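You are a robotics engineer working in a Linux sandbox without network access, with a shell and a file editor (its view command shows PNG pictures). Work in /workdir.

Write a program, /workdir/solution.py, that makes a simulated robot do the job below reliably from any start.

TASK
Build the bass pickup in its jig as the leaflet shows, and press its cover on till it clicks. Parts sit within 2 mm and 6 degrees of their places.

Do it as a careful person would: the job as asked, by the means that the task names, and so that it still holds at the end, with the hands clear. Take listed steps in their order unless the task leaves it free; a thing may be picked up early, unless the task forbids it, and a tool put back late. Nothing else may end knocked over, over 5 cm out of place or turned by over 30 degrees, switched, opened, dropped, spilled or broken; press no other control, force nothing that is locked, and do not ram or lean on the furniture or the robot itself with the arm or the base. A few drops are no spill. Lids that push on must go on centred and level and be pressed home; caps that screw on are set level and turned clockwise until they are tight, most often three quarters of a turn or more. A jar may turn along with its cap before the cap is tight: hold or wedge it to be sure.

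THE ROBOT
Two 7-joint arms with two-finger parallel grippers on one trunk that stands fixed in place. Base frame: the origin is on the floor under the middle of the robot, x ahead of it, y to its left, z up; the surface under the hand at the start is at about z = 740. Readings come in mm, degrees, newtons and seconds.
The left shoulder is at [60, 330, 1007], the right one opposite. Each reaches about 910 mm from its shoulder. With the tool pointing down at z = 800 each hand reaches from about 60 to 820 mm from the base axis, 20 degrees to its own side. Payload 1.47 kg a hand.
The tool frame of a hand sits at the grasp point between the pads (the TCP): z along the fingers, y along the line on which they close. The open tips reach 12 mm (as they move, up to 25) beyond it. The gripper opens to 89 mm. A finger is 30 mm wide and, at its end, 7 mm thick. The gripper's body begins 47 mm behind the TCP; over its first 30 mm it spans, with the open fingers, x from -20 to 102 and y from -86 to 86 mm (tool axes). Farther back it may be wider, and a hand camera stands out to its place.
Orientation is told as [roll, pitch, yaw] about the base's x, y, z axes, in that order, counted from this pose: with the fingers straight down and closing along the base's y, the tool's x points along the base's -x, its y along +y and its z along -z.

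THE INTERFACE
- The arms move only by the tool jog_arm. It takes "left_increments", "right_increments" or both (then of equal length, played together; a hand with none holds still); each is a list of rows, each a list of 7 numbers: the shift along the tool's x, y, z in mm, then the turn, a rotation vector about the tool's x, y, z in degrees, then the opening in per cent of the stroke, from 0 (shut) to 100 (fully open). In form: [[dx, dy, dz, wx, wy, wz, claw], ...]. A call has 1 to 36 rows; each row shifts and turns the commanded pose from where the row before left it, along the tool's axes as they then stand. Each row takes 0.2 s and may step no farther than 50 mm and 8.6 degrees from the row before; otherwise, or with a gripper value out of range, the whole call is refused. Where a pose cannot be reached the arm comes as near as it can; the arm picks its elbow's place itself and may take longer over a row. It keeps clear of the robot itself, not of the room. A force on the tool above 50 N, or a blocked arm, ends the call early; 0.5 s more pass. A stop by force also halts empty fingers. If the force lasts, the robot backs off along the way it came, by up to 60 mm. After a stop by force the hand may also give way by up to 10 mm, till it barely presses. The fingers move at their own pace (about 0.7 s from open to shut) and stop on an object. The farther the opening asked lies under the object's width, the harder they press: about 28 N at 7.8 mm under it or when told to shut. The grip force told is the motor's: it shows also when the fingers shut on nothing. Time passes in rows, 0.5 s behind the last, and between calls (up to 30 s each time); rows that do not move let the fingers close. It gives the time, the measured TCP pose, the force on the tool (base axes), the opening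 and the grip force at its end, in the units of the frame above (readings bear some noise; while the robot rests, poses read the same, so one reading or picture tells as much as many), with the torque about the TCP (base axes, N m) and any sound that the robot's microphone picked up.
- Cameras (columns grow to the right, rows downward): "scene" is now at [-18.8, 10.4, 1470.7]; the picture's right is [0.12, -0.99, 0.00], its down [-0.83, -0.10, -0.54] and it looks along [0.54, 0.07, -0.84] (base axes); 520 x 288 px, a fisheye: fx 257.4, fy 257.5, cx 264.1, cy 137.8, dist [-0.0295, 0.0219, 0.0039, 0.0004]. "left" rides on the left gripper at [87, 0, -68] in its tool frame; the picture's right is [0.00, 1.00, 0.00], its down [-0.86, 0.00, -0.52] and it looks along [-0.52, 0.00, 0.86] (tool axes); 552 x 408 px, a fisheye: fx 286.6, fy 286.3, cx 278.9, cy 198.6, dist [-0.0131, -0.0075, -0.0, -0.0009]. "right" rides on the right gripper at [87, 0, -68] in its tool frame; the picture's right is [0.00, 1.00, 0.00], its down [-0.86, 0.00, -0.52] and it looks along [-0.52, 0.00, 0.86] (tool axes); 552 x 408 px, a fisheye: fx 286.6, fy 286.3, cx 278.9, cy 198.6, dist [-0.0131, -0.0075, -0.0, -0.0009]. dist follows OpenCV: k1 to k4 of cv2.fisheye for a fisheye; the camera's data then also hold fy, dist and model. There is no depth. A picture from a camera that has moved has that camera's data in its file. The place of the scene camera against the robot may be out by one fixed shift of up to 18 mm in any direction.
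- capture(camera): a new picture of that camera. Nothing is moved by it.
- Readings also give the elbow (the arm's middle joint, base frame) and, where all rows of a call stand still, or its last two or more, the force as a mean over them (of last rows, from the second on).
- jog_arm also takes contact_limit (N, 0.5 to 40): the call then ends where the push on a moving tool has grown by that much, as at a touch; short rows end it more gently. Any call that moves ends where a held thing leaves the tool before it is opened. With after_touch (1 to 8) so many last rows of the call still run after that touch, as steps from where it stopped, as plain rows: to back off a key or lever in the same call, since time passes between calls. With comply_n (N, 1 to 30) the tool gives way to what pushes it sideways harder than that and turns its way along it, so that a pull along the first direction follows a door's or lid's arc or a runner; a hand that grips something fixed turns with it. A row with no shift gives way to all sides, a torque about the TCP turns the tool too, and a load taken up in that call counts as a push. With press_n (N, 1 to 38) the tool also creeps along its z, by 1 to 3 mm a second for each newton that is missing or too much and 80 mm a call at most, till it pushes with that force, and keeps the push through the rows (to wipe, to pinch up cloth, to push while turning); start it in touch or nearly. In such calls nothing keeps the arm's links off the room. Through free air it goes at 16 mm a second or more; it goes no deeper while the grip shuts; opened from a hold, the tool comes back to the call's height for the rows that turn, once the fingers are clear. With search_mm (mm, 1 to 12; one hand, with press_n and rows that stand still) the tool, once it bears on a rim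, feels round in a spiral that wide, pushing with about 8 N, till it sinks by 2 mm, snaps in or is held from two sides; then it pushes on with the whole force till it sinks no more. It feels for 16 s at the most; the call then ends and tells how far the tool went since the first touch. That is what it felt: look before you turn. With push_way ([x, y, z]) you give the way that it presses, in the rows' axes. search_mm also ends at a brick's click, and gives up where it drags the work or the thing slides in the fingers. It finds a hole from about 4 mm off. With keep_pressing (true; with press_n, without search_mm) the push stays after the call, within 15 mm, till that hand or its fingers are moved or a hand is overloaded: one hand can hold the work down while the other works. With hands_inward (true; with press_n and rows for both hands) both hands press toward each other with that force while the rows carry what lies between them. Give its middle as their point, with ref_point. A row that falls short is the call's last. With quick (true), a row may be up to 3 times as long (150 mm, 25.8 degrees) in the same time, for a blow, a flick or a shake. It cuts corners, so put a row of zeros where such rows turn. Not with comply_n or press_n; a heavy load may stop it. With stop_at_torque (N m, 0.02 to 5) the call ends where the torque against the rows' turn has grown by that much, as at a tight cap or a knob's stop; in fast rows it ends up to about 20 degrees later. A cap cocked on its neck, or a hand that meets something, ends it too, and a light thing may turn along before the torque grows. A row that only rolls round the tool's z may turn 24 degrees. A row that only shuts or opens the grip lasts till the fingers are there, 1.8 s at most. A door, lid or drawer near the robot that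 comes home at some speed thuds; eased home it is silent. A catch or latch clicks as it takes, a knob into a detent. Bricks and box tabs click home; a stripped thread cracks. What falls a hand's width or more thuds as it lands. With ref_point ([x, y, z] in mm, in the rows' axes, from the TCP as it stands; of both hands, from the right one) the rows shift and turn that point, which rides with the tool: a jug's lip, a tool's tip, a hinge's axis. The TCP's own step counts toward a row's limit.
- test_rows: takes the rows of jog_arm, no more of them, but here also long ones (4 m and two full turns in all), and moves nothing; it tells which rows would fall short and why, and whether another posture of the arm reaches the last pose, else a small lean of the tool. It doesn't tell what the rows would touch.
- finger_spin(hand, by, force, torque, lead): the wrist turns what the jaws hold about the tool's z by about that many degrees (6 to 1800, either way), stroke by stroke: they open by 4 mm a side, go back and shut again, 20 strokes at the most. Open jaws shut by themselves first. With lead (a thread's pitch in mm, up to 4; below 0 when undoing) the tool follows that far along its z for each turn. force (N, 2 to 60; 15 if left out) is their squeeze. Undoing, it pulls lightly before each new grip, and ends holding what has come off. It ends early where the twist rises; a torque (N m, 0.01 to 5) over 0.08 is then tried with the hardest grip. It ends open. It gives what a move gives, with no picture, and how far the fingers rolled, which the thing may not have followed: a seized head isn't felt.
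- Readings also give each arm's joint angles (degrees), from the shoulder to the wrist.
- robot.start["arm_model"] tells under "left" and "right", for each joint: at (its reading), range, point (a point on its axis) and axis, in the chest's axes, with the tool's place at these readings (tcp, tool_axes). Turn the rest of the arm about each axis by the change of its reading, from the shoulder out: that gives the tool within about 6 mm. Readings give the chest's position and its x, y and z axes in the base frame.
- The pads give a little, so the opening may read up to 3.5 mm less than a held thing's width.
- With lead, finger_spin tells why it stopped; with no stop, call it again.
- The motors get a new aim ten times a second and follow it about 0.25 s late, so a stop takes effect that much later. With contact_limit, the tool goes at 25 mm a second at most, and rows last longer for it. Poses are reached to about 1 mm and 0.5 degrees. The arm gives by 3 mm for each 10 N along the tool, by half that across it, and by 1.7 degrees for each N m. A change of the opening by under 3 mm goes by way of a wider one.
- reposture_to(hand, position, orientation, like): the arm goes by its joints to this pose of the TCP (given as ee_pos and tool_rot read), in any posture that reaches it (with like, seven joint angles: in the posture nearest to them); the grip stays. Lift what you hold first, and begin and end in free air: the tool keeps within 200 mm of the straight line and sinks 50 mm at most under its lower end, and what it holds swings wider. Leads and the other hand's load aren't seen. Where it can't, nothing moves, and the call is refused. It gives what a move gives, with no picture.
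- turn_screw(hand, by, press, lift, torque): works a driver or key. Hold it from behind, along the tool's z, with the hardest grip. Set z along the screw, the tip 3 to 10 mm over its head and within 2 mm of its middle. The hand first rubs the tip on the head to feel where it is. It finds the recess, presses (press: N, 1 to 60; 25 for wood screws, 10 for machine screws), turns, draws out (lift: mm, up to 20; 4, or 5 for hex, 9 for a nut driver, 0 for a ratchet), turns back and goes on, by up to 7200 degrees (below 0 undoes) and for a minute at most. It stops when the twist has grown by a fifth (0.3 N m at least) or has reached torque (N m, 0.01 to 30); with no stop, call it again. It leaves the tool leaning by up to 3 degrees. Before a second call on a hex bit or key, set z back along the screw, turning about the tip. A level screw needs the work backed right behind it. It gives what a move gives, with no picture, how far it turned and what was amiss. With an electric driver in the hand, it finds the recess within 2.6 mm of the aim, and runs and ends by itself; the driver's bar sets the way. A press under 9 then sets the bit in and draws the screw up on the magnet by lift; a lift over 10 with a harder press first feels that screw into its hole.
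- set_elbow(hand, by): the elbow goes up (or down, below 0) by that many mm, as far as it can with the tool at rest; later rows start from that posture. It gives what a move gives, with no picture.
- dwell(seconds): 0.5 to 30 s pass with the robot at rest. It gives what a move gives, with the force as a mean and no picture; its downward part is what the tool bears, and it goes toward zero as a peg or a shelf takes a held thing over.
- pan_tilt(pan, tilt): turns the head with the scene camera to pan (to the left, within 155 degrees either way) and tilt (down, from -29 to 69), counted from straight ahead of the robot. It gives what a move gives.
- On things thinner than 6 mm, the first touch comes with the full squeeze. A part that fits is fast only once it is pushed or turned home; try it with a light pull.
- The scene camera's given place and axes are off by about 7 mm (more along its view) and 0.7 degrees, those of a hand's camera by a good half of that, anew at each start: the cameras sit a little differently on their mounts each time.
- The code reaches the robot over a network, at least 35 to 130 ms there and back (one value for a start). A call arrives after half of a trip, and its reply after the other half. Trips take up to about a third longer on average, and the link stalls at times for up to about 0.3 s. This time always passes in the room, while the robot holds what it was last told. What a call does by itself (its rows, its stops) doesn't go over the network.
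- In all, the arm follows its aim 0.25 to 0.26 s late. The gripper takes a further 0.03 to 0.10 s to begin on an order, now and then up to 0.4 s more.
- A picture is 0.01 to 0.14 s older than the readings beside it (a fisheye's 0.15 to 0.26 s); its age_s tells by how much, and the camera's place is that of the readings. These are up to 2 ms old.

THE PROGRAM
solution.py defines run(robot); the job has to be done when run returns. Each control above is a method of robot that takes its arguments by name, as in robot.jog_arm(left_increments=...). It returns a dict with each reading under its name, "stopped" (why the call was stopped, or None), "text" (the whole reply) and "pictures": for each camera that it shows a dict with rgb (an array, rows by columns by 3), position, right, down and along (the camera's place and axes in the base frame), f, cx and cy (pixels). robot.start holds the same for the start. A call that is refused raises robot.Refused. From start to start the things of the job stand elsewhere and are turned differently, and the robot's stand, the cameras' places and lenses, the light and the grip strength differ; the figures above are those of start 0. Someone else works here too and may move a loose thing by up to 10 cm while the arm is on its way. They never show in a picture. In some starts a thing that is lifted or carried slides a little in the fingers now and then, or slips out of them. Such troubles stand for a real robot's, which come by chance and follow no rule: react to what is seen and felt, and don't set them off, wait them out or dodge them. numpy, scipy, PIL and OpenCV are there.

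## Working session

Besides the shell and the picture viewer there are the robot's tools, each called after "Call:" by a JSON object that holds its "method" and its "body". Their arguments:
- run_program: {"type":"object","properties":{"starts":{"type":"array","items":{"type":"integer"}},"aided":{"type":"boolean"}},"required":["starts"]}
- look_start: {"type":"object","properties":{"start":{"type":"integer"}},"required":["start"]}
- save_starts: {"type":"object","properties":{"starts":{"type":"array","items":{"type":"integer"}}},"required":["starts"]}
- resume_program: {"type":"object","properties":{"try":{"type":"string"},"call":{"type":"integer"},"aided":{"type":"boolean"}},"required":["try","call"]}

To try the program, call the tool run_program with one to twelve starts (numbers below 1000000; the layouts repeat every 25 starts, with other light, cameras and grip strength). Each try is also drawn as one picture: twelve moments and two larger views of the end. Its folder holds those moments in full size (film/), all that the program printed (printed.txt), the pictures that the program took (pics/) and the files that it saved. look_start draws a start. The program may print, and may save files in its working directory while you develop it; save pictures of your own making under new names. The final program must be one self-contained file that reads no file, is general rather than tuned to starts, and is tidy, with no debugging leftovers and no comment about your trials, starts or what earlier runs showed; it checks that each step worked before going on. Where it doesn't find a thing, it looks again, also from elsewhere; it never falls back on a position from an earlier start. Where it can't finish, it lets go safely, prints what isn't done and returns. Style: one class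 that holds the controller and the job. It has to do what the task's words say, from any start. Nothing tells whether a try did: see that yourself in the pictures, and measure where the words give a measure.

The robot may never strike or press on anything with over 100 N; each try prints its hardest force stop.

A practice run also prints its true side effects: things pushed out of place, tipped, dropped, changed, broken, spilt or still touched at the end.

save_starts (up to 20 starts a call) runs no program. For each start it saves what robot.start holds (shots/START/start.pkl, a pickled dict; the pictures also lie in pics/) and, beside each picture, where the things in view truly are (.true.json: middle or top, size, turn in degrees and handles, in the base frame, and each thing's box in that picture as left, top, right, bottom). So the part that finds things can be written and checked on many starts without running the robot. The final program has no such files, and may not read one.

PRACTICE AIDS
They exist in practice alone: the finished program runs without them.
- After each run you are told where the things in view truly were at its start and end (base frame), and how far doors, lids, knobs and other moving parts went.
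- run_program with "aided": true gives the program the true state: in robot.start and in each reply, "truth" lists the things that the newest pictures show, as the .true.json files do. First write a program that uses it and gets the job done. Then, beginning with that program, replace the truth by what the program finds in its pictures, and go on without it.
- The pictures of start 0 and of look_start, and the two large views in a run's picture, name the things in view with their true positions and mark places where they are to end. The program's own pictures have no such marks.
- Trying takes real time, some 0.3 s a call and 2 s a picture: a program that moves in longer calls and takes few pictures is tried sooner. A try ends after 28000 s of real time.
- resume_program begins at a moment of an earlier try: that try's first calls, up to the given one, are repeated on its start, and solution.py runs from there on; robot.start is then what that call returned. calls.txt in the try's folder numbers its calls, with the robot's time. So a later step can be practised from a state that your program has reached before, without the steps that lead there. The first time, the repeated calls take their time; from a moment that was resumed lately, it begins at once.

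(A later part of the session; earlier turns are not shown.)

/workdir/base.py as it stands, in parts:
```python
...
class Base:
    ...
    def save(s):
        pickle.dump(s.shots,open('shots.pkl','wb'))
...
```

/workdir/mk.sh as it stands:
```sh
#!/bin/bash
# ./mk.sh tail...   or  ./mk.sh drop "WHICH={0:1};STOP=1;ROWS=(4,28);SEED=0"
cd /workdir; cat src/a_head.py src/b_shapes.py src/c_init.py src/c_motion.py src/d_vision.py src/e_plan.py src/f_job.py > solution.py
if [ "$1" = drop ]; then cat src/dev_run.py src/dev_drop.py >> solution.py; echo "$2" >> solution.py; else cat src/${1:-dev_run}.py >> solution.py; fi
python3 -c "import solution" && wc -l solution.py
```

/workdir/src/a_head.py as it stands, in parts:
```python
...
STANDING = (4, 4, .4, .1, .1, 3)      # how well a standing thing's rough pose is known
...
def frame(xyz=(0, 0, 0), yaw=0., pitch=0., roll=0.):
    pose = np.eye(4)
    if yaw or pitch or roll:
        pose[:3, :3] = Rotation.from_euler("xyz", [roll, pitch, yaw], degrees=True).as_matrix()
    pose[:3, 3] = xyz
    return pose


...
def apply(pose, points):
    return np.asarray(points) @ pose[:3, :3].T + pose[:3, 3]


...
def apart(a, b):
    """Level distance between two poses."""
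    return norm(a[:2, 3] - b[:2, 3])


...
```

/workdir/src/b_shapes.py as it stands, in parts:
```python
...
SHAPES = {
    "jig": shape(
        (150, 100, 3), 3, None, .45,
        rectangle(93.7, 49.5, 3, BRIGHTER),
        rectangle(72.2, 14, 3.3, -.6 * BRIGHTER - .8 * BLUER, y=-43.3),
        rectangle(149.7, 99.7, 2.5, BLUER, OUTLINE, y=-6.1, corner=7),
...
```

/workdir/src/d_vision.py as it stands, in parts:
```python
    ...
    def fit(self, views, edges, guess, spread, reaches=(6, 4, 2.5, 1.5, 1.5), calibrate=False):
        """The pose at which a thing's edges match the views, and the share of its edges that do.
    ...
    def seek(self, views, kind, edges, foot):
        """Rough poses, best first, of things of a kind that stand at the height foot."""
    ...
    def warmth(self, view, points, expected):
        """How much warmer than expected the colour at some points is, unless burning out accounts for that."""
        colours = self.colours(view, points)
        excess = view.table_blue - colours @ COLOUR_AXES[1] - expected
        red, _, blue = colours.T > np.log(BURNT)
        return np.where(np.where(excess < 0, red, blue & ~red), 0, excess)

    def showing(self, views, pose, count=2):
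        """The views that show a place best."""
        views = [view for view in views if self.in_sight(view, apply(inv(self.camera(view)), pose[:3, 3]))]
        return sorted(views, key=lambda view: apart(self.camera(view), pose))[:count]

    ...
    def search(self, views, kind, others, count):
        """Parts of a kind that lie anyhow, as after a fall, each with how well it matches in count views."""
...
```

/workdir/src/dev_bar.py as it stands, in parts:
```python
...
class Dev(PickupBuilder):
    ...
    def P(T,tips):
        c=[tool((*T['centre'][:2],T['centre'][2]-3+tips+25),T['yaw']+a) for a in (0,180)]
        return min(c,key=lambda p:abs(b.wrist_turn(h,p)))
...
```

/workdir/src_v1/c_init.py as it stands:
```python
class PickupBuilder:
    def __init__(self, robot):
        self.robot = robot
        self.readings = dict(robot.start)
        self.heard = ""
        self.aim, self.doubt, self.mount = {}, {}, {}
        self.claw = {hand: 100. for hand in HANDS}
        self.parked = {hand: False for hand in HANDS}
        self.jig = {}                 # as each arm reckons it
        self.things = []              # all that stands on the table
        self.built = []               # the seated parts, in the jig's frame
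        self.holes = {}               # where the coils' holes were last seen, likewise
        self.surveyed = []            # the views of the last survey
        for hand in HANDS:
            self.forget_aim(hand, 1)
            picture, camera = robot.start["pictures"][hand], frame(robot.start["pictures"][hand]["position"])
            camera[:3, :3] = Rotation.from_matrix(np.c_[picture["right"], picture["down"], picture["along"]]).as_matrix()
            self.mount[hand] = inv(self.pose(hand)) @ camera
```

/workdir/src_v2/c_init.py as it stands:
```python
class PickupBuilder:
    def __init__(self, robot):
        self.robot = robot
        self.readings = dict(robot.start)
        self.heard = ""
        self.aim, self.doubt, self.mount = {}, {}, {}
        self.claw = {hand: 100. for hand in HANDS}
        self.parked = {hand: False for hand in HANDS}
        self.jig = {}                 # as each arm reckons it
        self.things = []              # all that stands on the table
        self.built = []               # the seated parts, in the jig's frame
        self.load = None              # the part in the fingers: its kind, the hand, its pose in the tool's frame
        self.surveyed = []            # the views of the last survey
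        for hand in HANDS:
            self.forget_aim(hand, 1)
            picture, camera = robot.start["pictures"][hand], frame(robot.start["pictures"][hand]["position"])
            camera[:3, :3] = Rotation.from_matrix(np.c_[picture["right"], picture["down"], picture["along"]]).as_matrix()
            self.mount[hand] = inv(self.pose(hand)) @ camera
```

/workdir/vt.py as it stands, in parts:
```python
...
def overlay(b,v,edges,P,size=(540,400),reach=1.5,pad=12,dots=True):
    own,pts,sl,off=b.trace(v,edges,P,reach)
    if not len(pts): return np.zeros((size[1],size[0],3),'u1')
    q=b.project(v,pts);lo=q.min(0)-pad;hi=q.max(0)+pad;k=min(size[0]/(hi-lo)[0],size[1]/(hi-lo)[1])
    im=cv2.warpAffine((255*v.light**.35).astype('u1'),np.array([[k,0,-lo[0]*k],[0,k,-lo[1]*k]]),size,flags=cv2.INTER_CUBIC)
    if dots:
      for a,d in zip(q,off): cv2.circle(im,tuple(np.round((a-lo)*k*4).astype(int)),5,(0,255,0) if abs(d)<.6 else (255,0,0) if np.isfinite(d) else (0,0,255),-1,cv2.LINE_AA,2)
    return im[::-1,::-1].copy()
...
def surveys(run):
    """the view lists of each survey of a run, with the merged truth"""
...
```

```bash
cd /workdir; grep -v "fit \|feel\|shut" runs/052_start207/log.txt | cut -c1-220 | grep -n "GONE\|survey\|SETBACK\|search\|find rest\|find bar\|stray\|drag\|NEW" | head -40; echo; grep "GONE" runs/052*/log.txt | cut -c1-200; python3 - <<'E'
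import glob,re,collections,numpy as np
R=collections.defaultdict(list)
for d in glob.glob('runs/052*'):
    e=re.search(r'exposure (\S+)',open(d+'/printed.txt').read()).group(1)
    for l in open(d+'/log.txt'):
        m=re.search(r'fit (\S:[a-z ]+) \[.* q ([\d.]+)',l)
        if m: R[(m.group(1),e)].append(float(m.group(2)))
for k in sorted(R): print(k,len(R[k]),np.round(np.percentile(R[k],(0,10,50)),2))
E
```

```text
4:  93.4 survey
8: 124.9   find rest 1 []
11: 124.9   find bar 1 []
13: 124.9   ~~ GONE ferrite bar [471.00, 85.00, 757.00]
14: 124.9   ~~ GONE magnet rest [471.00, 85.00, 747.00]
18: 157.5   find rest 1 []
21: 157.5   find bar 1 []
23: 157.5 take <item=<kind=baseplate pose=[420.14 377.23 740.51   0.     0.   119.71] astray=False> hand=left held=[ -0.     0.    26.22 180.     0.   180.  ] pose=[420.14 377.23 766.72 180.     0.   -60.29] margin=6.00 cos
27: 200.2  -> inspect <kind=baseplate pose=[-0.79  0.2  -0.75 -0.    0.67  0.21] astray=False>
28: 204.7 survey
31: 235.3   find rest 1 [[470.  85.  98.]]
34: 235.3   find bar 1 [[470.  85.  98.]]
36: 235.3 take <item=<kind=bar pose=[470.02  84.82 754.44   0.     0.    97.51] astray=False> hand=right held=[ -0.     0.    26.69 180.     0.   180.  ] pose=[470.02  84.82 781.12 180.    -0.    97.51] margin=6.00 cost=7.5
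39: 267.6 push_home <kind=bar pose=[575.2  110.96 761.57   0.04  -0.06 -90.06] astray=True> [-0.79  0.2   2.    0.    0.    0.21]
40: 267.6 slide <kind=bar pose=[575.2  110.96 761.57   0.04  -0.06 -90.06] astray=True> [[575.2  110.96 761.57   0.04  -0.06 -90.06], [575.2  108.46 761.57   0.04  -0.06 -90.06], [575.21 113.46 761.56   0.04  -0.06 -90.06],
44: 296.2  -> inspect <kind=baseplate pose=[-0.64 -0.51 -0.08 -0.59  0.15  0.04] astray=False>
46: 298.5  -> inspect <kind=bar pose=[-0.92 -0.42  2.01 -0.   -0.   -0.11] astray=False>
47: 298.5 take <item=<kind=coil pose=[455.   222.04 740.75   0.     0.    99.32] astray=False> hand=left held=[ -0.     0.    31.06 180.     0.   180.  ] pose=[455.   222.04 771.81 180.    -0.   -80.68] margin=6.00 cost=4.0
51: 336.4  -> inspect <kind=coil pose=[-0.9  10.65  7.96  0.03  0.48 -0.06] astray=False>
52: 336.4 take <item=<kind=coil pose=[535.27 276.7  740.33   0.     0.   160.33] astray=False> hand=left held=[ -0.     0.    31.06 180.     0.   180.  ] pose=[535.27 276.7  771.39 180.    -0.   -19.67] margin=6.00 cost=3.5
57: 377.3  -> inspect <kind=coil pose=[ -0.59 -11.8    7.42  -0.07   0.57   0.1 ] astray=False>
58: 377.3 take <item=<kind=pole pose=[398.88  35.06 740.58   0.     0.    -0.03] astray=False> hand=left held=[ -0.     0.    39.94 180.     0.   180.  ] pose=[398.88  35.06 780.52 180.     0.   -45.03] margin=6.00 cost=3.0
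62: 413.1  -> inspect <kind=pole pose=[-29.06  10.6    0.6    0.     0.02   0.  ] astray=False>
63: 413.1 take <item=<kind=pole pose=[469.58 -28.68 740.56   0.     0.     0.04] astray=False> hand=left held=[ -0.     0.    39.94 180.     0.   180.  ] pose=[469.58 -28.68 780.49 180.    -0.   -44.96] margin=6 cost=3.01 d
67: 448.8  -> inspect <kind=pole pose=[-10.    10.58   1.58   0.     0.02   0.  ] astray=False>
68: 448.8 take <item=<kind=pole pose=[ 500.44 -119.84  740.58    0.      0.     -0.  ] astray=False> hand=left held=[ -0.     0.    39.94 180.     0.   180.  ] pose=[ 500.44 -119.84  780.51  180.     -0.    -45.  ] margin=6
72: 486.3  -> inspect <kind=pole pose=[ 8.64 10.64  1.   -0.    0.   -0.  ] astray=False>
73: 486.3 take <item=<kind=pole pose=[546.6   23.48 740.55   0.     0.    -0.01] astray=False> hand=left held=[ -9.     0.    39.94 180.     0.   180.  ] pose=[546.6   14.48 780.48 180.     0.   -90.01] margin=6.00 cost=6.5
77: 523.4  -> inspect <kind=pole pose=[27.68 10.63  0.27 -0.    0.   -0.  ] astray=False>
78: 523.4 take <item=<kind=pole pose=[ 641.35 -230.34  740.55    0.      0.     -0.01] astray=False> hand=right held=[ -0.     0.    39.94 180.     0.   180.  ] pose=[ 641.35 -230.34  780.49  180.     -0.     14.99] margin=
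82: 563.0  -> inspect <kind=pole pose=[-29.25 -11.99   1.74   0.01  -0.01  -0.  ] astray=False>
83: 563.0 take <item=<kind=pole pose=[661.15 -37.65 740.56   0.     0.     0.  ] astray=False> hand=right held=[ -0.     0.    39.94 180.     0.   180.  ] pose=[661.15 -37.65 780.49 180.     0.    90.  ] margin=6.00 cost=4.
87: 600.4  -> inspect <kind=pole pose=[-10.46 -12.17   2.11   0.02  -0.02  -0.  ] astray=False>
88: 600.4 take <item=<kind=pole pose=[ 661.43 -146.65  740.57    0.      0.     -0.  ] astray=False> hand=right held=[ -0.     0.    39.94 180.     0.   180.  ] pose=[ 661.43 -146.65  780.5   180.      0.    -45.  ] margin=
92: 640.5  -> inspect <kind=pole pose=[  8.55 -12.14   1.96   0.02  -0.02  -0.  ] astray=False>
93: 640.5 drag <kind=pole pose=[623.61  94.63 740.57   0.     0.    -0.11] astray=False> [ 27.91 -11.75   2.     0.     0.     0.  ]
94: 640.5 slide <kind=pole pose=[623.61  94.63 740.57   0.     0.    -0.11] astray=False> [[628.61  94.63 740.57   0.     0.    -0.11], [633.61  94.63 740.57   0.     0.    -0.11], [638.61  94.63 740.57   0.     0.    -0.11
95: 671.1   ~~ NEW pole piece [639.00, 92.00, 746.00] -95.00 96 jog_arm [653.6  93.9 773.6]
97: 674.0 survey
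100: 705.0   find rest 1 []

runs/052_start201/log.txt: 126.2   ~~ GONE pole piece [600.00, 43.00, 752.00]
runs/052_start207/log.txt: 124.9   ~~ GONE ferrite bar [471.00, 85.00, 757.00]
runs/052_start207/log.txt: 124.9   ~~ GONE magnet rest [471.00, 85.00, 747.00]
('D:pole', '0.03') 7 [0.52 0.6  0.76]
('D:pole', '0.5') 4 [0.33 0.36 0.66]
('D:pole', '0.62') 10 [0.35 0.38 0.79]
('H:bar', '0.03') 4 [0.97 0.98 1.  ]
('H:bar', '0.5') 3 [1. 1. 1.]
('H:bar', '0.62') 5 [1. 1. 1.]
('H:baseplate', '0.03') 12 [0.78 0.78 0.9 ]
('H:baseplate', '0.5') 10 [0.17 0.76 0.92]
('H:baseplate', '0.62') 15 [0.81 0.83 0.95]
('H:coil', '0.03') 16 [0.69 0.78 0.88]
('H:coil', '0.5') 13 [0.23 0.89 0.94]
('H:coil', '0.62') 21 [0.34 0.85 0.91]
('H:cover', '0.03') 8 [0.89 0.9  0.94]
('H:cover', '0.5') 6 [0.92 0.94 0.97]
('H:cover', '0.62') 12 [0.34 0.38 0.93]
('H:pole', '0.03') 33 [0.6  0.75 0.88]
('H:pole', '0.5') 24 [0.75 0.75 0.88]
('H:pole', '0.62') 40 [0.75 0.75 0.88]
('S:bar', '0.03') 4 [0.77 0.78 0.82]
('S:bar', '0.5') 3 [0.8  0.8  0.81]
('S:bar', '0.62') 5 [0.89 0.9  0.93]
('S:pole', '0.03') 33 [0.62 0.72 0.92]
('S:pole', '0.5') 26 [0.75 0.86 0.96]
('S:pole', '0.62') 44 [0.2  0.59 0.88]
('T:bar', '0.03') 16 [0.56 0.62 0.78]
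('T:bar', '0.5') 12 [0.52 0.59 0.84]
('T:bar', '0.62') 20 [0.46 0.64 0.84]
('T:baseplate', '0.03') 8 [0.76 0.77 0.84]
('T:baseplate', '0.5') 8 [0.14 0.69 0.96]
('T:baseplate', '0.62') 10 [0.81 0.88 0.96]
('T:coil', '0.03') 16 [0.76 0.8  0.88]
('T:coil', '0.5') 16 [0.21 0.78 0.87]
('T:coil', '0.62') 26 [0.21 0.83 0.94]
('T:cover', '0.03') 8 [1. 1. 1.]
('T:cover', '0.5') 6 [0.83 0.91 1.  ]
('T:cover', '0.62') 10 [0.95 0.98 1.  ]
('T:jig', '0.03') 8 [0.9  0.91 0.92]
('T:jig', '0.5') 6 [0.88 0.88 0.91]
('T:jig', '0.62') 10 [0.8  0.84 0.87]
('T:pole', '0.03') 64 [0.5  0.66 0.88]
('T:pole', '0.5') 48 [0.58 0.73 0.88]
('T:pole', '0.62') 82 [0.4  0.64 0.86]
```

```bash
cd /workdir; cat > d4.py <<'E'
from vt import *
from PIL import Image
b,SV=surveys('052_start207');P=frame((470,85,740.5),97);ims=[]
for S,T in SV[:3]:
    k='rest';M=SHAPES[k]
    c=b.seek(S,k,M.edges,P[2,3]);print([(i,round(float(s),2)) for i,(p,s) in enumerate(c) if apart(p,P)<10])
    for v in b.showing(S,P):
        Q,m=b.fit([v],M.edges,P,STANDING)
        face=[(x*M.size[0],y*M.size[1],M.face) for x in (-.22,0,.22) for y in (-.3,.3)]
        print(v.n,v.hand,round(v.table_blue,2),'match',round(m,2),b.warmth(v,apply(Q,face),M.warmth));ims.append(overlay(b,v,M.edges,Q))
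Image.fromarray(np.vstack([np.hstack(ims[:3]),np.hstack(ims[3:6])])).save('v/a.png')
E
python3 d4.py; grep -h "H:cover" runs/052*/log.txt | awk '{for(i=1;i<NF;i++) if($i=="q" && $(i+1)<.6) print}' | cut -c1-250;  grep -l "H:cover.* q 0.3" runs/052*/log.txt
```

```text
[(0, 0.79)]
11 right 0.82 match 0.61 [0. 0. 0. 0. 0. 0.]
15 left 0.82 match 0.52 [0.25 0.49 0.   0.   0.   0.  ]
[(1, 0.67)]
26 right 0.74 match 0.61 [ 1.62 -0.75  0.    0.   -0.08 -0.62]
19 left 0.64 match 0.97 [0.78 1.3  0.   0.   0.   0.  ]
[(0, 0.8)]
35 right 0.85 match 0.9 [0. 0. 0. 0. 0. 0.]
31 left 0.75 match 0.32 [-0.33  0.06  0.    0.    0.    0.  ]
 778.1     fit H:cover [100] [673.7  -43.31 793.27   0.22  -3.54 -90.2 ] q 0.34 d [ 3.66 -0.33 -1.84  0.22 -3.54 -0.64] [[674.00, -38.00], 792.00, 91.00, 0]
 778.1     fit H:cover [100] [673.66 -40.74 793.07   0.34  -5.84 -90.76] q 0.46 d [-0.43 -0.35 -2.1   0.18  1.15 -1.2 ] [[674.00, -38.00], 792.00, 91.00, 0]
 778.1     fit H:cover [100] [673.94 -43.3  791.64   0.05   3.61 -89.19] q 0.37 d [ 5.31 -0.09 -2.91  0.01 -3.39  0.38] [[674.00, -38.00], 792.00, 91.00, 0]
runs/052_start201/log.txt
```

View /workdir/v/a.png

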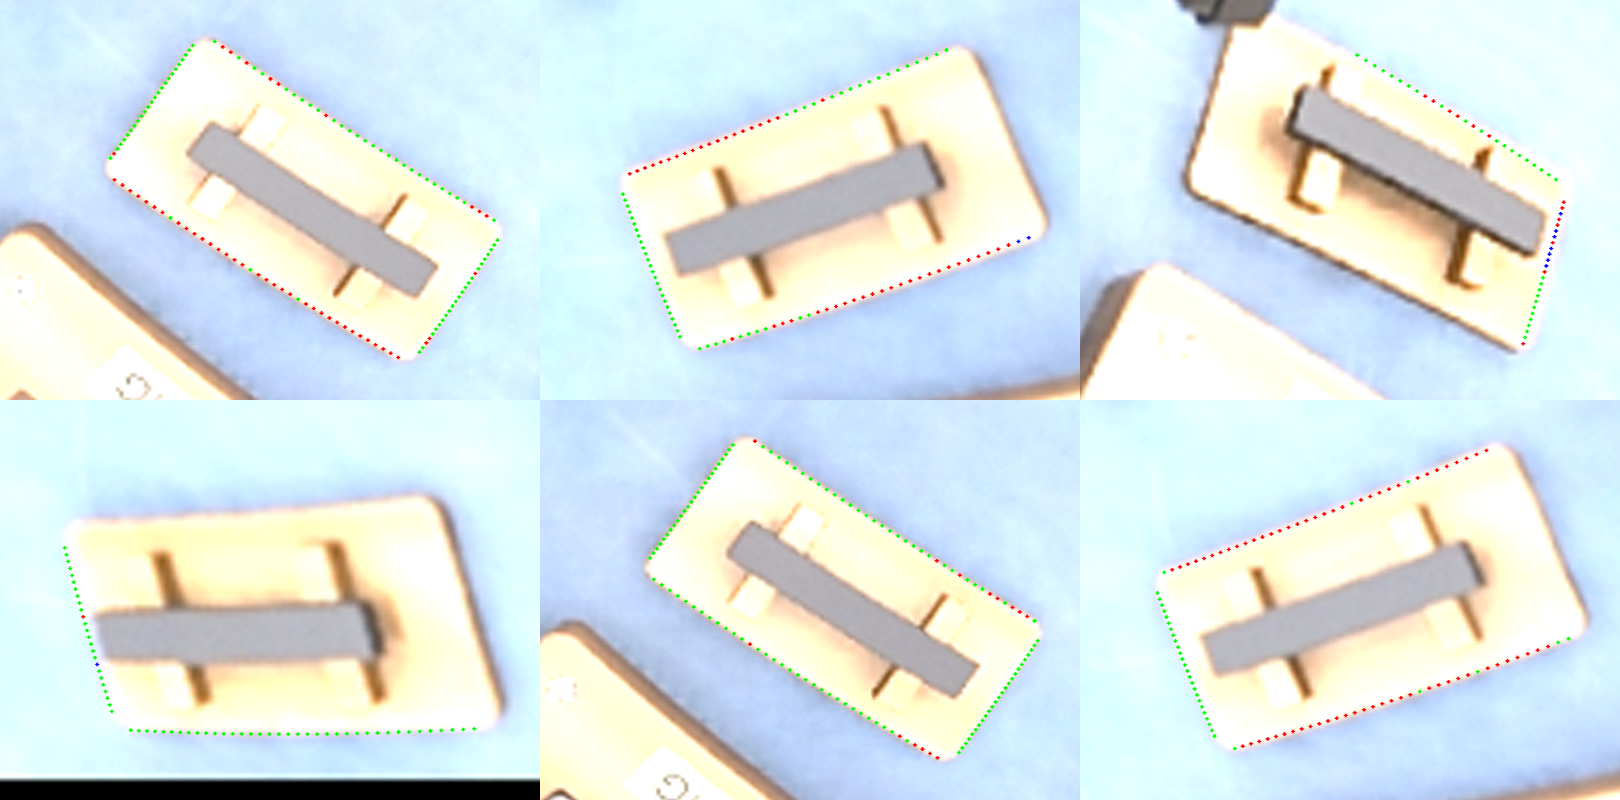

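```bash
cd /workdir; rm -rf runs/052*/pics runs/052*/shots.pkl; ./mk.sh final; awk 'length>120' solution.py; python3 -m pyflakes solution.py 2>&1 | head; diff final_v2.py solution.py; cp solution.py final_v3.py; cp -r src src_v8
```

```text
1406 solution.py
python3.13: No module named pyflakes
117a118,119
> BURNT = .93                           # from this much light on, a picture may not show all of it
> GLARE = .5                            # a burnt-out patch spreads by this many pixels
159c161
< COPPER, WOOD, CREAM, GREY = 2.4, 2.15, 1.3, .83
---
> COPPER, WOOD, CREAM, GREY, BLUE = 2.4, 2.15, 1.3, .83, 0.
605a608
>         burnt = (profile > BURNT).mean(2)
611c614,615
<         before, peak, after = (rise[np.arange(len(best)), best + i] for i in (-1, 0, 1))
---
>         each = np.arange(len(best))
>         before, peak, after = (rise[each, best + i] for i in (-1, 0, 1))
612a617
>         offset += GLARE * (burnt[each, best + 6] - burnt[each, best - 6])
694,696c699,704
<     def warmth(self, view, points):
<         """How much warmer than the table's the colour at some points is."""
<         return view.table_blue - self.colours(view, points) @ COLOUR_AXES[1]
---
>     def warmth(self, view, points, expected):
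>         """How much warmer than expected the colour at some points is, unless burning out accounts for that."""
>         colours = self.colours(view, points)
>         excess = view.table_blue - colours @ COLOUR_AXES[1] - expected
>         red, _, blue = colours.T > np.log(BURNT)
>         return np.where(np.where(excess < 0, red, blue & ~red), 0, excess)
706c714
<         return (abs(self.warmth(view, apply(item.pose, face)) - model.warmth) < .4).mean() >= .5
---
>         return (abs(self.warmth(view, apply(item.pose, face), model.warmth)) < .4).mean() >= .5
721c729
<             grey = abs(self.warmth(view, apply(item.pose, points)) - GREY).reshape(7, 9)[:, 2:-2] < .4
---
>             grey = abs(self.warmth(view, apply(item.pose, points), GREY)).reshape(7, 9)[:, 2:-2] < .4
728c736
<             return np.median(self.warmth(view, apply(item.pose, top))) > COPPER
---
>             return np.median(self.warmth(view, apply(item.pose, top), COPPER)) > 0
733c741
<                 (brightness(top) < dark) & (abs(self.warmth(view, apply(item.pose, top)) - GREY) < .3)).mean() > .8
---
>                 (brightness(top) < dark) & (abs(self.warmth(view, apply(item.pose, top), GREY)) < .3)).mean() > .8
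739c747,748
<         return (self.warmth(view, apply(item.pose, around)) < .35).mean() >= {"pole": .2, "bar": .7}.get(item.kind, 0)
---
>         table = self.warmth(view, apply(item.pose, around), BLUE) < .35
>         return table.mean() >= {"pole": .2, "bar": .7}.get(item.kind, 0)
857a867,868
>         if kind == "bar" and self.tries > 2:
>             self.check_baseplate(hand)
1016c1027
<         return bool(views) and (self.warmth(views[0], np.vstack([points, item.pose[:3, 3]])) < .45).all()
---
>         return bool(views) and (self.warmth(views[0], np.vstack([points, item.pose[:3, 3]]), BLUE) < .45).all()
1273a1285,1289
>     def check_baseplate(self, hand):
>         """Work on the bar shifts the baseplate, so that counts as undone till it is seen to sit in its pocket."""
>         self.built, self.todo = [], list(STEPS)
>         self.built, self.todo = [self.inspect(hand, "baseplate", np.eye(4))], STEPS[1:]
> 
1339,1340c1355,1356
<         if kind == "bar":             # pushing it shifts the baseplate in its pocket
<             self.built[0] = self.inspect(hand, "baseplate", np.eye(4))
---
>         if kind == "bar":
>             self.check_baseplate(hand)
1358,1359c1374,1375
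<         known = False
<         while self.tries < PATIENCE:
---
>         known, setbacks = False, 0
>         while self.tries < PATIENCE and setbacks < 3 * PATIENCE:
1375c1391
<                 known = False
---
>                 known, setbacks = False, setbacks + 1
```

Call:
{"method": "run_program", "body": {"starts": [311,312,313,314,315,316,317,318,319,320,321,322]}}

```text
start 311: the program ran to its end; ended at 831 s after 591 calls; force stops 0; side effects: none; picture: runs/053_start311/film.png
truly, at the start (base frame, mm): pickup baseplate middle [492.0, 27.0, 750.0], turned -95.0 degrees; ferrite bar middle [522.0, -136.0, 757.0], turned -93.0 degrees; wound coil middle [521.0, 174.0, 746.0], turned -112.0 degrees; wound coil middle [710.0, 202.0, 746.0], turned 62.0 degrees; pole piece middle [711.0, -407.0, 752.0], turned -52.0 degrees; pole piece middle [509.0, -54.0, 752.0], turned -111.0 degrees; pole piece middle [541.0, -270.0, 752.0], turned -80.0 degrees; pole piece middle [471.0, -167.0, 752.0], turned 160.0 degrees; pole piece middle [564.0, 85.0, 752.0], turned 124.0 degrees; pole piece middle [645.0, 56.0, 752.0], turned 65.0 degrees; pole piece middle [503.0, -272.0, 752.0], turned 159.0 degrees; pole piece middle [718.0, -4.0, 752.0], turned 100.0 degrees; pickup cover middle [534.0, -370.0, 750.0], turned 175.0 degrees; magnet rest middle [522.0, -136.0, 747.0], turned -93.0 degrees; pole holder middle [635.0, -230.0, 747.0], turned -90.0 degrees
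truly, at the end (base frame, mm): pickup baseplate middle [625.0, -40.0, 769.0], turned -90.0 degrees; wound coil middle [637.0, -39.0, 773.0], turned -90.0 degrees; wound coil middle [614.0, -39.0, 773.0], turned -90.0 degrees; pole piece middle [614.0, -49.0, 773.0], turned -30.0 degrees; pole piece middle [637.0, -68.0, 773.0], turned -51.0 degrees; pole piece middle [637.0, -11.0, 773.0], turned 173.0 degrees; pole piece middle [614.0, -11.0, 773.0], turned 109.0 degrees; pole piece middle [614.0, -30.0, 773.0], turned -3.0 degrees; pole piece middle [637.0, -30.0, 773.0], turned -168.0 degrees; pole piece middle [614.0, -68.0, 773.0], turned 85.0 degrees; pickup cover middle [625.0, -40.0, 773.0], turned -90.0 degrees; pole holder middle [635.0, -230.0, 747.0], turned -90.0 degrees; magnet rest middle [522.0, -136.0, 747.0], turned -93.0 degrees
Setback: the baseplate slipped out of the fingers
The pickup is built and its cover has clicked.

start 312: the program ran to its end; ended at 672 s after 481 calls; force stops 0; side effects: none; picture: runs/053_start312/film.png
truly, at the start (base frame, mm): pickup baseplate middle [482.0, 97.0, 750.0], turned 16.0 degrees; ferrite bar middle [485.0, -90.0, 757.0], turned -90.0 degrees; wound coil middle [628.0, 93.0, 746.0], turned -51.0 degrees; wound coil middle [738.0, 168.0, 746.0], turned 85.0 degrees; pole piece middle [537.0, 0.0, 752.0], turned 105.0 degrees; pole piece middle [539.0, -73.0, 752.0], turned -29.0 degrees; pole piece middle [728.0, -29.0, 752.0], turned 80.0 degrees; pole piece middle [694.0, -335.0, 752.0], turned -86.0 degrees; pole piece middle [668.0, 13.0, 752.0], turned 125.0 degrees; pole piece middle [528.0, -342.0, 752.0], turned 137.0 degrees; pole piece middle [505.0, -406.0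, 752.0], turned -112.0 degrees; pole piece middle [710.0, -205.0, 752.0], turned -54.0 degrees; pickup cover middle [512.0, -215.0, 750.0], turned -56.0 degrees; magnet rest middle [485.0, -90.0, 747.0], turned -90.0 degrees; pole holder middle [635.0, -280.0, 747.0], turned -90.0 degrees
truly, at the end (base frame, mm): pickup baseplate middle [626.0, -90.0, 769.0], turned -90.0 degrees; ferrite bar middle [626.0, -90.0, 764.0], turned -90.0 degrees; wound coil middle [637.0, -89.0, 773.0], turned 90.0 degrees; wound coil middle [614.0, -90.0, 773.0], turned -90.0 degrees; pole piece middle [637.0, -99.0, 773.0], turned 97.0 degrees; pole piece middle [637.0, -118.0, 773.0], turned -42.0 degrees; pole piece middle [614.0, -118.0, 773.0], turned 95.0 degrees; pole piece middle [614.0, -80.0, 773.0], turned -44.0 degrees; pole piece middle [614.0, -61.0, 773.0], turned 91.0 degrees; pole piece middle [614.0, -99.0, 773.0], turned -122.0 degrees; pickup cover middle [626.0, -90.0, 773.0], turned 90.0 degrees; pole holder middle [635.0, -280.0, 747.0], turned -90.0 degrees; magnet rest middle [485.0, -90.0, 747.0], turned -90.0 degrees
The pickup is built and its cover has clicked.

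start 313: the program ran to its end; ended at 699 s after 488 calls; force stops 0; side effects: none; picture: runs/053_start313/film.png
truly, at the start (base frame, mm): pickup baseplate middle [499.0, 149.0, 750.0], turned 177.0 degrees; ferrite bar middle [567.0, -72.0, 757.0], turned -86.0 degrees; wound coil middle [591.0, 186.0, 746.0], turned 102.0 degrees; wound coil middle [735.0, 115.0, 746.0], turned -105.0 degrees; pole piece middle [669.0, 107.0, 752.0], turned 22.0 degrees; pole piece middle [651.0, 64.0, 752.0], turned -143.0 degrees; pole piece middle [558.0, -230.0, 752.0], turned -168.0 degrees; pole piece middle [747.0, -173.0, 752.0], turned 14.0 degrees; pole piece middle [520.0, -154.0, 752.0], turned 45.0 degrees; pole piece middle [577.0, 17.0, 752.0], turned 115.0 degrees; pole piece middle [563.0, -144.0, 752.0], turned -7.0 degrees; pole piece middle [502.0, -94.0, 752.0], turned -165.0 degrees; pickup cover middle [577.0, -393.0, 750.0], turned -33.0 degrees; magnet rest middle [567.0, -72.0, 747.0], turned -86.0 degrees; pole holder middle [685.0, -230.0, 747.0], turned -90.0 degrees
truly, at the end (base frame, mm): pickup baseplate middle [675.0, -40.0, 769.0], turned -90.0 degrees; wound coil middle [687.0, -40.0, 773.0], turned 90.0 degrees; wound coil middle [664.0, -40.0, 773.0], turned -90.0 degrees; pole piece middle [664.0, -49.0, 773.0], turned 20.0 degrees; pole piece middle [664.0, -30.0, 773.0], turned 179.0 degrees; pole piece middle [687.0, -50.0, 773.0], turned -158.0 degrees; pole piece middle [664.0, -68.0, 773.0], turned -51.0 degrees; pole piece middle [687.0, -31.0, 773.0], turned 55.0 degrees; pole piece middle [687.0, -69.0, 773.0], turned 12.0 degrees; pole piece middle [687.0, -12.0, 773.0], turned -160.0 degrees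; pickup cover middle [675.0, -40.0, 773.0], turned 90.0 degrees; pole holder middle [685.0, -230.0, 747.0], turned -90.0 degrees
The pickup is built and its cover has clicked.

start 314: the program ran to its end; ended at 682 s after 491 calls; force stops 0; side effects: none; picture: runs/053_start314/film.png
truly, at the start (base frame, mm): pickup baseplate middle [569.0, 89.0, 750.0], turned -110.0 degrees; ferrite bar middle [505.0, -44.0, 757.0], turned -81.0 degrees; wound coil middle [572.0, 223.0, 746.0], turned -121.0 degrees; wound coil middle [742.0, 132.0, 746.0], turned -20.0 degrees; pole piece middle [604.0, -131.0, 752.0], turned -6.0 degrees; pole piece middle [491.0, 61.0, 752.0], turned 86.0 degrees; pole piece middle [772.0, -154.0, 752.0], turned 121.0 degrees; pole piece middle [537.0, -332.0, 752.0], turned -151.0 degrees; pole piece middle [623.0, -328.0, 752.0], turned -179.0 degrees; pole piece middle [590.0, -315.0, 752.0], turned 102.0 degrees; pole piece middle [790.0, -321.0, 752.0], turned 75.0 degrees; pole piece middle [785.0, -121.0, 752.0], turned -60.0 degrees; pickup cover middle [540.0, -175.0, 750.0], turned -65.0 degrees; magnet rest middle [505.0, -44.0, 747.0], turned -81.0 degrees; pole holder middle [685.0, -230.0, 747.0], turned -90.0 degrees
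truly, at the end (base frame, mm): pickup baseplate middle [675.0, -40.0, 769.0], turned -90.0 degrees; ferrite bar middle [675.0, -40.0, 764.0], turned -90.0 degrees; wound coil middle [687.0, -40.0, 773.0], turned -90.0 degrees; wound coil middle [664.0, -40.0, 773.0], turned -90.0 degrees; pole piece middle [687.0, -68.0, 773.0], turned -41.0 degrees; pole piece middle [687.0, -12.0, 773.0], turned 63.0 degrees; pole piece middle [664.0, -30.0, 773.0], turned 79.0 degrees; pole piece middle [664.0, -49.0, 773.0], turned -21.0 degrees; pickup cover middle [675.0, -40.0, 773.0], turned 90.0 degrees; pole holder middle [685.0, -230.0, 747.0], turned -90.0 degrees
The pickup is built and its cover has clicked.

start 315: the program ran to its end; ended at 672 s after 482 calls; force stops 0; side effects: none; picture: runs/053_start315/film.png
truly, at the start (base frame, mm): pickup baseplate middle [537.0, 343.0, 750.0], turned -135.0 degrees; ferrite bar middle [500.0, 80.0, 757.0], turned -71.0 degrees; wound coil middle [512.0, 220.0, 746.0], turned -75.0 degrees; wound coil middle [750.0, 388.0, 746.0], turned -20.0 degrees; pole piece middle [780.0, -37.0, 752.0], turned -125.0 degrees; pole piece middle [562.0, 31.0, 752.0], turned -176.0 degrees; pole piece middle [613.0, -31.0, 752.0], turned 168.0 degrees; pole piece middle [646.0, 262.0, 752.0], turned -166.0 degrees; pole piece middle [677.0, 207.0, 752.0], turned -60.0 degrees; pole piece middle [666.0, 299.0, 752.0], turned -134.0 degrees; pole piece middle [600.0, 5.0, 752.0], turned -67.0 degrees; pole piece middle [730.0, -200.0, 752.0], turned -108.0 degrees; pickup cover middle [558.0, -130.0, 750.0], turned 173.0 degrees; magnet rest middle [500.0, 80.0, 747.0], turned -71.0 degrees; pole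 holder middle [685.0, -80.0, 747.0], turned -90.0 degrees
truly, at the end (base frame, mm): pole piece middle [663.0, 82.0, 773.0], turned -117.0 degrees; pole piece middle [687.0, 139.0, 773.0], turned -165.0 degrees; pole piece middle [687.0, 101.0, 773.0], turned 169.0 degrees; pole piece middle [687.0, 82.0, 773.0], turned 174.0 degrees; pole piece middle [664.0, 120.0, 773.0], turned 12.0 degrees; pole piece middle [664.0, 139.0, 773.0], turned -145.0 degrees; pole piece middle [687.0, 120.0, 773.0], turned -56.0 degrees; pole piece middle [664.0, 101.0, 773.0], turned -93.0 degrees; pickup cover middle [675.0, 110.0, 773.0], turned 90.0 degrees; magnet rest middle [500.0, 80.0, 747.0], turned -71.0 degrees
The pickup is built and its cover has clicked.

start 316: the program ran to its end; ended at 828 s after 565 calls; force stops 0; side effects: none; picture: runs/053_start316/film.png
truly, at the start (base frame, mm): pickup baseplate middle [530.0, 55.0, 750.0], turned 100.0 degrees; ferrite bar middle [512.0, -107.0, 757.0], turned -108.0 degrees; wound coil middle [706.0, -111.0, 746.0], turned -96.0 degrees; wound coil middle [590.0, 162.0, 746.0], turned -138.0 degrees; pole piece middle [564.0, -326.0, 752.0], turned 37.0 degrees; pole piece middle [557.0, -385.0, 752.0], turned -89.0 degrees; pole piece middle [701.0, -343.0, 752.0], turned -35.0 degrees; pole piece middle [586.0, -463.0, 752.0], turned 60.0 degrees; pole piece middle [443.0, 21.0, 752.0], turned 108.0 degrees; pole piece middle [561.0, -214.0, 752.0], turned 140.0 degrees; pole piece middle [591.0, -10.0, 752.0], turned 40.0 degrees; pole piece middle [454.0, -95.0, 752.0], turned 69.0 degrees; pickup cover middle [469.0, -263.0, 750.0], turned -88.0 degrees; magnet rest middle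 [512.0, -107.0, 747.0], turned -108.0 degrees; pole holder middle [635.0, -280.0, 747.0], turned -90.0 degrees
truly, at the end (base frame, mm): pickup baseplate middle [625.0, -90.0, 769.0], turned 90.0 degrees; ferrite bar middle [625.0, -90.0, 764.0], turned -90.0 degrees; wound coil middle [614.0, -90.0, 773.0], turned 90.0 degrees; wound coil middle [637.0, -90.0, 773.0], turned -90.0 degrees; pole piece middle [614.0, -61.0, 773.0], turned 60.0 degrees; pole piece middle [637.0, -99.0, 773.0], turned -75.0 degrees; pole piece middle [613.0, -99.0, 773.0], turned 59.0 degrees; pole piece middle [614.0, -80.0, 773.0], turned 106.0 degrees; pole piece middle [637.0, -61.0, 773.0], turned 79.0 degrees; pole piece middle [637.0, -118.0, 773.0], turned 147.0 degrees; pole piece middle [614.0, -118.0, 773.0], turned -34.0 degrees; pole piece middle [637.0, -80.0, 773.0], turned 59.0 degrees; pickup cover middle [625.0, -90.0, 773.0], turned -90.0 degrees; pole holder middle [635.0, -280.0, 747.0], turned -90.0 degrees; magnet rest middle [512.0, -107.0, 747.0], turned -108.0 degrees
The pickup is built and its cover has clicked.

start 317: the program ran to its end; ended at 706 s after 518 calls; force stops 0; side effects: none; picture: runs/053_start317/film.png
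truly, at the start (base frame, mm): pickup baseplate middle [516.0, 258.0, 751.0], turned -51.0 degrees; ferrite bar middle [443.0, 45.0, 757.0], turned -85.0 degrees; wound coil middle [553.0, 0.0, 746.0], turned -98.0 degrees; wound coil middle [668.0, 178.0, 746.0], turned 10.0 degrees; pole piece middle [704.0, -107.0, 752.0], turned -112.0 degrees; pole piece middle [718.0, -164.0, 752.0], turned -31.0 degrees; pole piece middle [707.0, -15.0, 752.0], turned -128.0 degrees; pole piece middle [530.0, -234.0, 752.0], turned -121.0 degrees; pole piece middle [554.0, 157.0, 752.0], turned -81.0 degrees; pole piece middle [498.0, 50.0, 752.0], turned 42.0 degrees; pole piece middle [701.0, 49.0, 752.0], turned 171.0 degrees; pole piece middle [483.0, -71.0, 752.0], turned 14.0 degrees; pickup cover middle [516.0, -151.0, 750.0], turned -110.0 degrees; magnet rest middle [443.0, 45.0, 747.0], turned -85.0 degrees; pole holder middle [635.0, -130.0, 747.0], turned -90.0 degrees
truly, at the end (base frame, mm): pickup baseplate middle [625.0, 60.0, 769.0], turned -90.0 degrees; wound coil middle [614.0, 60.0, 773.0], turned -90.0 degrees; wound coil middle [637.0, 60.0, 773.0], turned -90.0 degrees; pole piece middle [614.0, 70.0, 773.0], turned -165.0 degrees; pole piece middle [613.0, 51.0, 773.0], turned -120.0 degrees; pole piece middle [637.0, 51.0, 773.0], turned -107.0 degrees; pole piece middle [637.0, 31.0, 773.0], turned -124.0 degrees; pole piece middle [637.0, 69.0, 773.0], turned 55.0 degrees; pole piece middle [614.0, 89.0, 773.0], turned -130.0 degrees; pole piece middle [637.0, 89.0, 773.0], turned 28.0 degrees; pickup cover middle [625.0, 60.0, 773.0], turned -90.0 degrees; tuning machine middle [705.0, -574.0, 758.0], turned -90.0 degrees
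The pickup is built and its cover has clicked.

start 318: the program ran to its end; ended at 892 s after 643 calls; force stops 0; side effects: none; picture: runs/053_start318/film.png
truly, at the start (base frame, mm): pickup baseplate middle [570.0, 237.0, 750.0], turned -116.0 degrees; ferrite bar middle [531.0, 116.0, 757.0], turned -89.0 degrees; wound coil middle [596.0, 336.0, 746.0], turned 152.0 degrees; wound coil middle [696.0, 256.0, 746.0], turned -142.0 degrees; pole piece middle [768.0, 81.0, 752.0], turned 154.0 degrees; pole piece middle [517.0, 5.0, 752.0], turned -2.0 degrees; pole piece middle [596.0, 29.0, 752.0], turned -86.0 degrees; pole piece middle [829.0, -236.0, 752.0], turned -67.0 degrees; pole piece middle [739.0, 165.0, 752.0], turned 101.0 degrees; pole piece middle [746.0, -197.0, 752.0], turned 16.0 degrees; pole piece middle [599.0, -142.0, 752.0], turned 141.0 degrees; pole piece middle [689.0, 192.0, 752.0], turned 86.0 degrees; pickup cover middle [528.0, -74.0, 750.0], turned -167.0 degrees; magnet rest middle [531.0, 116.0, 747.0], turned -89.0 degrees; pole holder middle [685.0, -130.0, 747.0], turned -90.0 degrees
truly, at the end (base frame, mm): pole piece middle [663.0, 51.0, 773.0], turned 119.0 degrees; pole piece middle [687.0, 89.0, 773.0], turned 22.0 degrees; pole piece middle [687.0, 70.0, 773.0], turned -97.0 degrees; pole piece middle [663.0, 32.0, 773.0], turned -35.0 degrees; pole piece middle [664.0, 89.0, 773.0], turned 150.0 degrees; pole piece middle [664.0, 70.0, 773.0], turned 39.0 degrees; pole piece middle [687.0, 51.0, 773.0], turned 167.0 degrees; pole piece middle [687.0, 32.0, 773.0], turned 71.0 degrees; pickup cover middle [675.0, 60.0, 773.0], turned 90.0 degrees; magnet rest middle [531.0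, 116.0, 747.0], turned -89.0 degrees
Setback: the baseplate slipped out of the fingers
Setback: the coil is no longer where it was
Setback: the pole slipped out of the fingers
The pickup is built and its cover has clicked.

start 319: the program ran to its end; ended at 710 s after 512 calls; force stops 0; side effects: none; picture: runs/053_start319/film.png
truly, at the start (base frame, mm): pickup baseplate middle [462.0, 229.0, 750.0], turned -13.0 degrees; ferrite bar middle [480.0, -59.0, 757.0], turned -61.0 degrees; wound coil middle [696.0, 127.0, 746.0], turned 64.0 degrees; wound coil middle [597.0, 223.0, 746.0], turned -22.0 degrees; pole piece middle [485.0, -139.0, 752.0], turned -143.0 degrees; pole piece middle [490.0, -306.0, 752.0], turned 52.0 degrees; pole piece middle [599.0, 109.0, 752.0], turned 40.0 degrees; pole piece middle [705.0, 51.0, 752.0], turned -95.0 degrees; pole piece middle [459.0, 104.0, 752.0], turned 58.0 degrees; pole piece middle [516.0, 76.0, 752.0], turned 52.0 degrees; pole piece middle [503.0, -263.0, 752.0], turned 10.0 degrees; pole piece middle [549.0, -398.0, 752.0], turned -62.0 degrees; pickup cover middle [770.0, -371.0, 750.0], turned -137.0 degrees; magnet rest middle [480.0, -59.0, 747.0], turned -61.0 degrees; pole holder middle [635.0, -230.0, 747.0], turned -90.0 degrees
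truly, at the end (base frame, mm): pickup baseplate middle [625.0, -39.0, 769.0], turned -90.0 degrees; wound coil middle [614.0, -39.0, 773.0], turned -90.0 degrees; wound coil middle [636.0, -40.0, 773.0], turned -90.0 degrees; pole piece middle [637.0, -30.0, 773.0], turned -128.0 degrees; pole piece middle [637.0, -49.0, 773.0], turned 89.0 degrees; pole piece middle [614.0, -49.0, 773.0], turned 15.0 degrees; pole piece middle [614.0, -68.0, 773.0], turned -51.0 degrees; pole piece middle [637.0, -11.0, 773.0], turned 54.0 degrees; pole piece middle [614.0, -11.0, 773.0], turned 41.0 degrees; pole piece middle [637.0, -68.0, 773.0], turned 12.0 degrees; pole piece middle [614.0, -30.0, 773.0], turned -21.0 degrees; pickup cover middle [625.0, -39.0, 773.0], turned -90.0 degrees; pole holder middle [635.0, -230.0, 747.0], turned -90.0 degrees
The pickup is built and its cover has clicked.

start 320: the program ran to its end; ended at 743 s after 532 calls; force stops 0; side effects: none; picture: runs/053_start320/film.png
truly, at the start (base frame, mm): pickup baseplate middle [552.0, 340.0, 750.0], turned -41.0 degrees; ferrite bar middle [615.0, 121.0, 757.0], turned -85.0 degrees; wound coil middle [640.0, 341.0, 746.0], turned -101.0 degrees; wound coil middle [714.0, 302.0, 746.0], turned 82.0 degrees; pole piece middle [626.0, -220.0, 752.0], turned -28.0 degrees; pole piece middle [646.0, 254.0, 752.0], turned 61.0 degrees; pole piece middle [634.0, 50.0, 752.0], turned -96.0 degrees; pole piece middle [665.0, -123.0, 752.0], turned -177.0 degrees; pole piece middle [798.0, 116.0, 752.0], turned -144.0 degrees; pole piece middle [550.0, 4.0, 752.0], turned -90.0 degrees; pole piece middle [810.0, 38.0, 752.0], turned -120.0 degrees; pole piece middle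 [696.0, -190.0, 752.0], turned -3.0 degrees; pickup cover middle [600.0, -51.0, 750.0], turned 171.0 degrees; magnet rest middle [615.0, 121.0, 747.0], turned -85.0 degrees; pole holder middle [735.0, -80.0, 747.0], turned -90.0 degrees
truly, at the end (base frame, mm): pole piece middle [737.0, 120.0, 773.0], turned -10.0 degrees; pole piece middle [737.0, 82.0, 773.0], turned 38.0 degrees; pole piece middle [737.0, 101.0, 773.0], turned -121.0 degrees; pole piece middle [714.0, 139.0, 773.0], turned -162.0 degrees; pole piece middle [714.0, 101.0, 773.0], turned -168.0 degrees; pole piece middle [737.0, 139.0, 773.0], turned -52.0 degrees; pole piece middle [714.0, 82.0, 773.0], turned -141.0 degrees; pole piece middle [714.0, 120.0, 773.0], turned 13.0 degrees; pickup cover middle [725.0, 111.0, 773.0], turned 90.0 degrees
Setback: the pole cannot be seated as it is held
The pickup is built and its cover has clicked.

start 321: the program ran to its end; ended at 1139 s after 765 calls; force stops 0; side effects: none; picture: runs/053_start321/film.png
truly, at the start (base frame, mm): pickup baseplate middle [618.0, 273.0, 750.0], turned -160.0 degrees; ferrite bar middle [498.0, -11.0, 757.0], turned -97.0 degrees; wound coil middle [623.0, 164.0, 746.0], turned 129.0 degrees; wound coil middle [754.0, 142.0, 746.0], turned 26.0 degrees; pole piece middle [578.0, -32.0, 752.0], turned -159.0 degrees; pole piece middle [728.0, -6.0, 752.0], turned 159.0 degrees; pole piece middle [503.0, -195.0, 752.0], turned 124.0 degrees; pole piece middle [777.0, -167.0, 752.0], turned 88.0 degrees; pole piece middle [627.0, -115.0, 752.0], turned 177.0 degrees; pole piece middle [561.0, -275.0, 752.0], turned -52.0 degrees; pole piece middle [780.0, 13.0, 752.0], turned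 -156.0 degrees; pole piece middle [755.0, -134.0, 752.0], turned -133.0 degrees; pickup cover middle [593.0, -198.0, 750.0], turned 87.0 degrees; magnet rest middle [498.0, -11.0, 747.0], turned -97.0 degrees; pole holder middle [685.0, -180.0, 747.0], turned -90.0 degrees
truly, at the end (base frame, mm): pole piece middle [664.0, 19.0, 773.0], turned 34.0 degrees; pole piece middle [687.0, 38.0, 773.0], turned 11.0 degrees; pole piece middle [664.0, -19.0, 773.0], turned -37.0 degrees; pole piece middle [686.0, 0.0, 773.0], turned -77.0 degrees; pole piece middle [664.0, 38.0, 773.0], turned 14.0 degrees; pole piece middle [664.0, 0.0, 773.0], turned 170.0 degrees; pole piece middle [686.0, 19.0, 773.0], turned 33.0 degrees; pole piece middle [686.0, -19.0, 773.0], turned 66.0 degrees; pickup cover middle [675.0, 10.0, 773.0], turned -90.0 degrees
Setback: the cover does not go into its seat
Setback: the cover does not click
Setback: the cover does not click
Setback: the cover does not click
Setback: the cover does not click
Setback: the cover does not click
Setback: the cover does not click
Setback: the cover does not click
Setback: the cover does not click
Setback: the cover does not click
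Setback: the cover does not click
Setback: the cover does not click
Setback: the cover does not click
Not done: pressing the cover home.

start 322: the program ran to its end; ended at 792 s after 567 calls; force stops 0; side effects: none; picture: runs/053_start322/film.png
truly, at the start (base frame, mm): pickup baseplate middle [741.0, 119.0, 750.0], turned 144.0 degrees; ferrite bar middle [526.0, 2.0, 757.0], turned -106.0 degrees; wound coil middle [533.0, 160.0, 746.0], turned 3.0 degrees; wound coil middle [781.0, -88.0, 746.0], turned -91.0 degrees; pole piece middle [616.0, -223.0, 752.0], turned 22.0 degrees; pole piece middle [663.0, 100.0, 752.0], turned 104.0 degrees; pole piece middle [604.0, -382.0, 752.0], turned 171.0 degrees; pole piece middle [508.0, -78.0, 752.0], turned 4.0 degrees; pole piece middle [756.0, -261.0, 752.0], turned 29.0 degrees; pole piece middle [595.0, -118.0, 752.0], turned -176.0 degrees; pole piece middle [724.0, -349.0, 752.0], turned 162.0 degrees; pole piece middle [555.0, -101.0, 752.0], turned 91.0 degrees; pickup cover middle [530.0, -239.0, 750.0], turned -142.0 degrees; magnet rest middle [526.0, 2.0, 747.0], turned -106.0 degrees; pole holder middle [685.0, -230.0, 747.0], turned -90.0 degrees
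truly, at the end (base frame, mm): pickup baseplate middle [675.0, -40.0, 769.0], turned 90.0 degrees; wound coil middle [687.0, -40.0, 773.0], turned 90.0 degrees; wound coil middle [664.0, -39.0, 773.0], turned -90.0 degrees; pole piece middle [664.0, -11.0, 773.0], turned 36.0 degrees; pole piece middle [664.0, -30.0, 773.0], turned 100.0 degrees; pole piece middle [687.0, -68.0, 773.0], turned -163.0 degrees; pole piece middle [687.0, -11.0, 773.0], turned -3.0 degrees; pole piece middle [687.0, -49.0, 773.0], turned -166.0 degrees; pole piece middle [687.0, -30.0, 773.0], turned 83.0 degrees; pickup cover middle [675.0, -40.0, 773.0], turned -90.0 degrees; pole holder middle [685.0, -230.0, 747.0], turned -90.0 degrees
Setback: the baseplate slipped out of the fingers
The pickup is built and its cover has clicked.
```

```bash
cd /workdir; mkdir -p keep321; cp runs/053_start321/pics/* keep321/; ls runs/053_start321 ; ls runs/053_start321/pics | grep png | sort -n | awk -F_ '$1>440' | tr '\n' ' '; echo; sed -n '452,475p' runs/053_start321/calls.txt | cut -c1-200; grep -i -n "snap\|click\|heard" runs/053_start321/calls.txt | head
```

```text
calls.txt
film
film.png
pics
printed.txt
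solution.py
441_right.png 451_right.png 459_right.png 466_right.png 470_right.png 480_right.png 489_right.png 494_right.png 498_right.png 509_right.png 586_left.png 590_left.png 593_left.png 596_left.png 600_right.png 603_right.png 606_right.png 609_right.png 614_left.png 621_left.png 627_left.png 633_left.png 638_left.png 643_left.png 653_left.png 664_left.png 
452 610.6 s jog_arm
453 611.4 s jog_arm
454 612.7 s jog_arm
455 613.9 s jog_arm
456 615.4 s jog_arm
457 616.2 s jog_arm
458 618.5 s jog_arm
459 619.6 s jog_arm
460 620.7 s dwell
461 620.7 s capture
462 621.7 s jog_arm
463 623.2 s jog_arm
464 628.3 s jog_arm
465 629.3 s jog_arm
466 630.2 s jog_arm
467 631.9 s jog_arm
468 632.8 s jog_arm
469 633.7 s jog_arm
470 636.3 s jog_arm
471 637.3 s jog_arm
472 638.4 s jog_arm
473 640.8 s jog_arm
474 641.9 s jog_arm
475 642.9 s jog_arm
```

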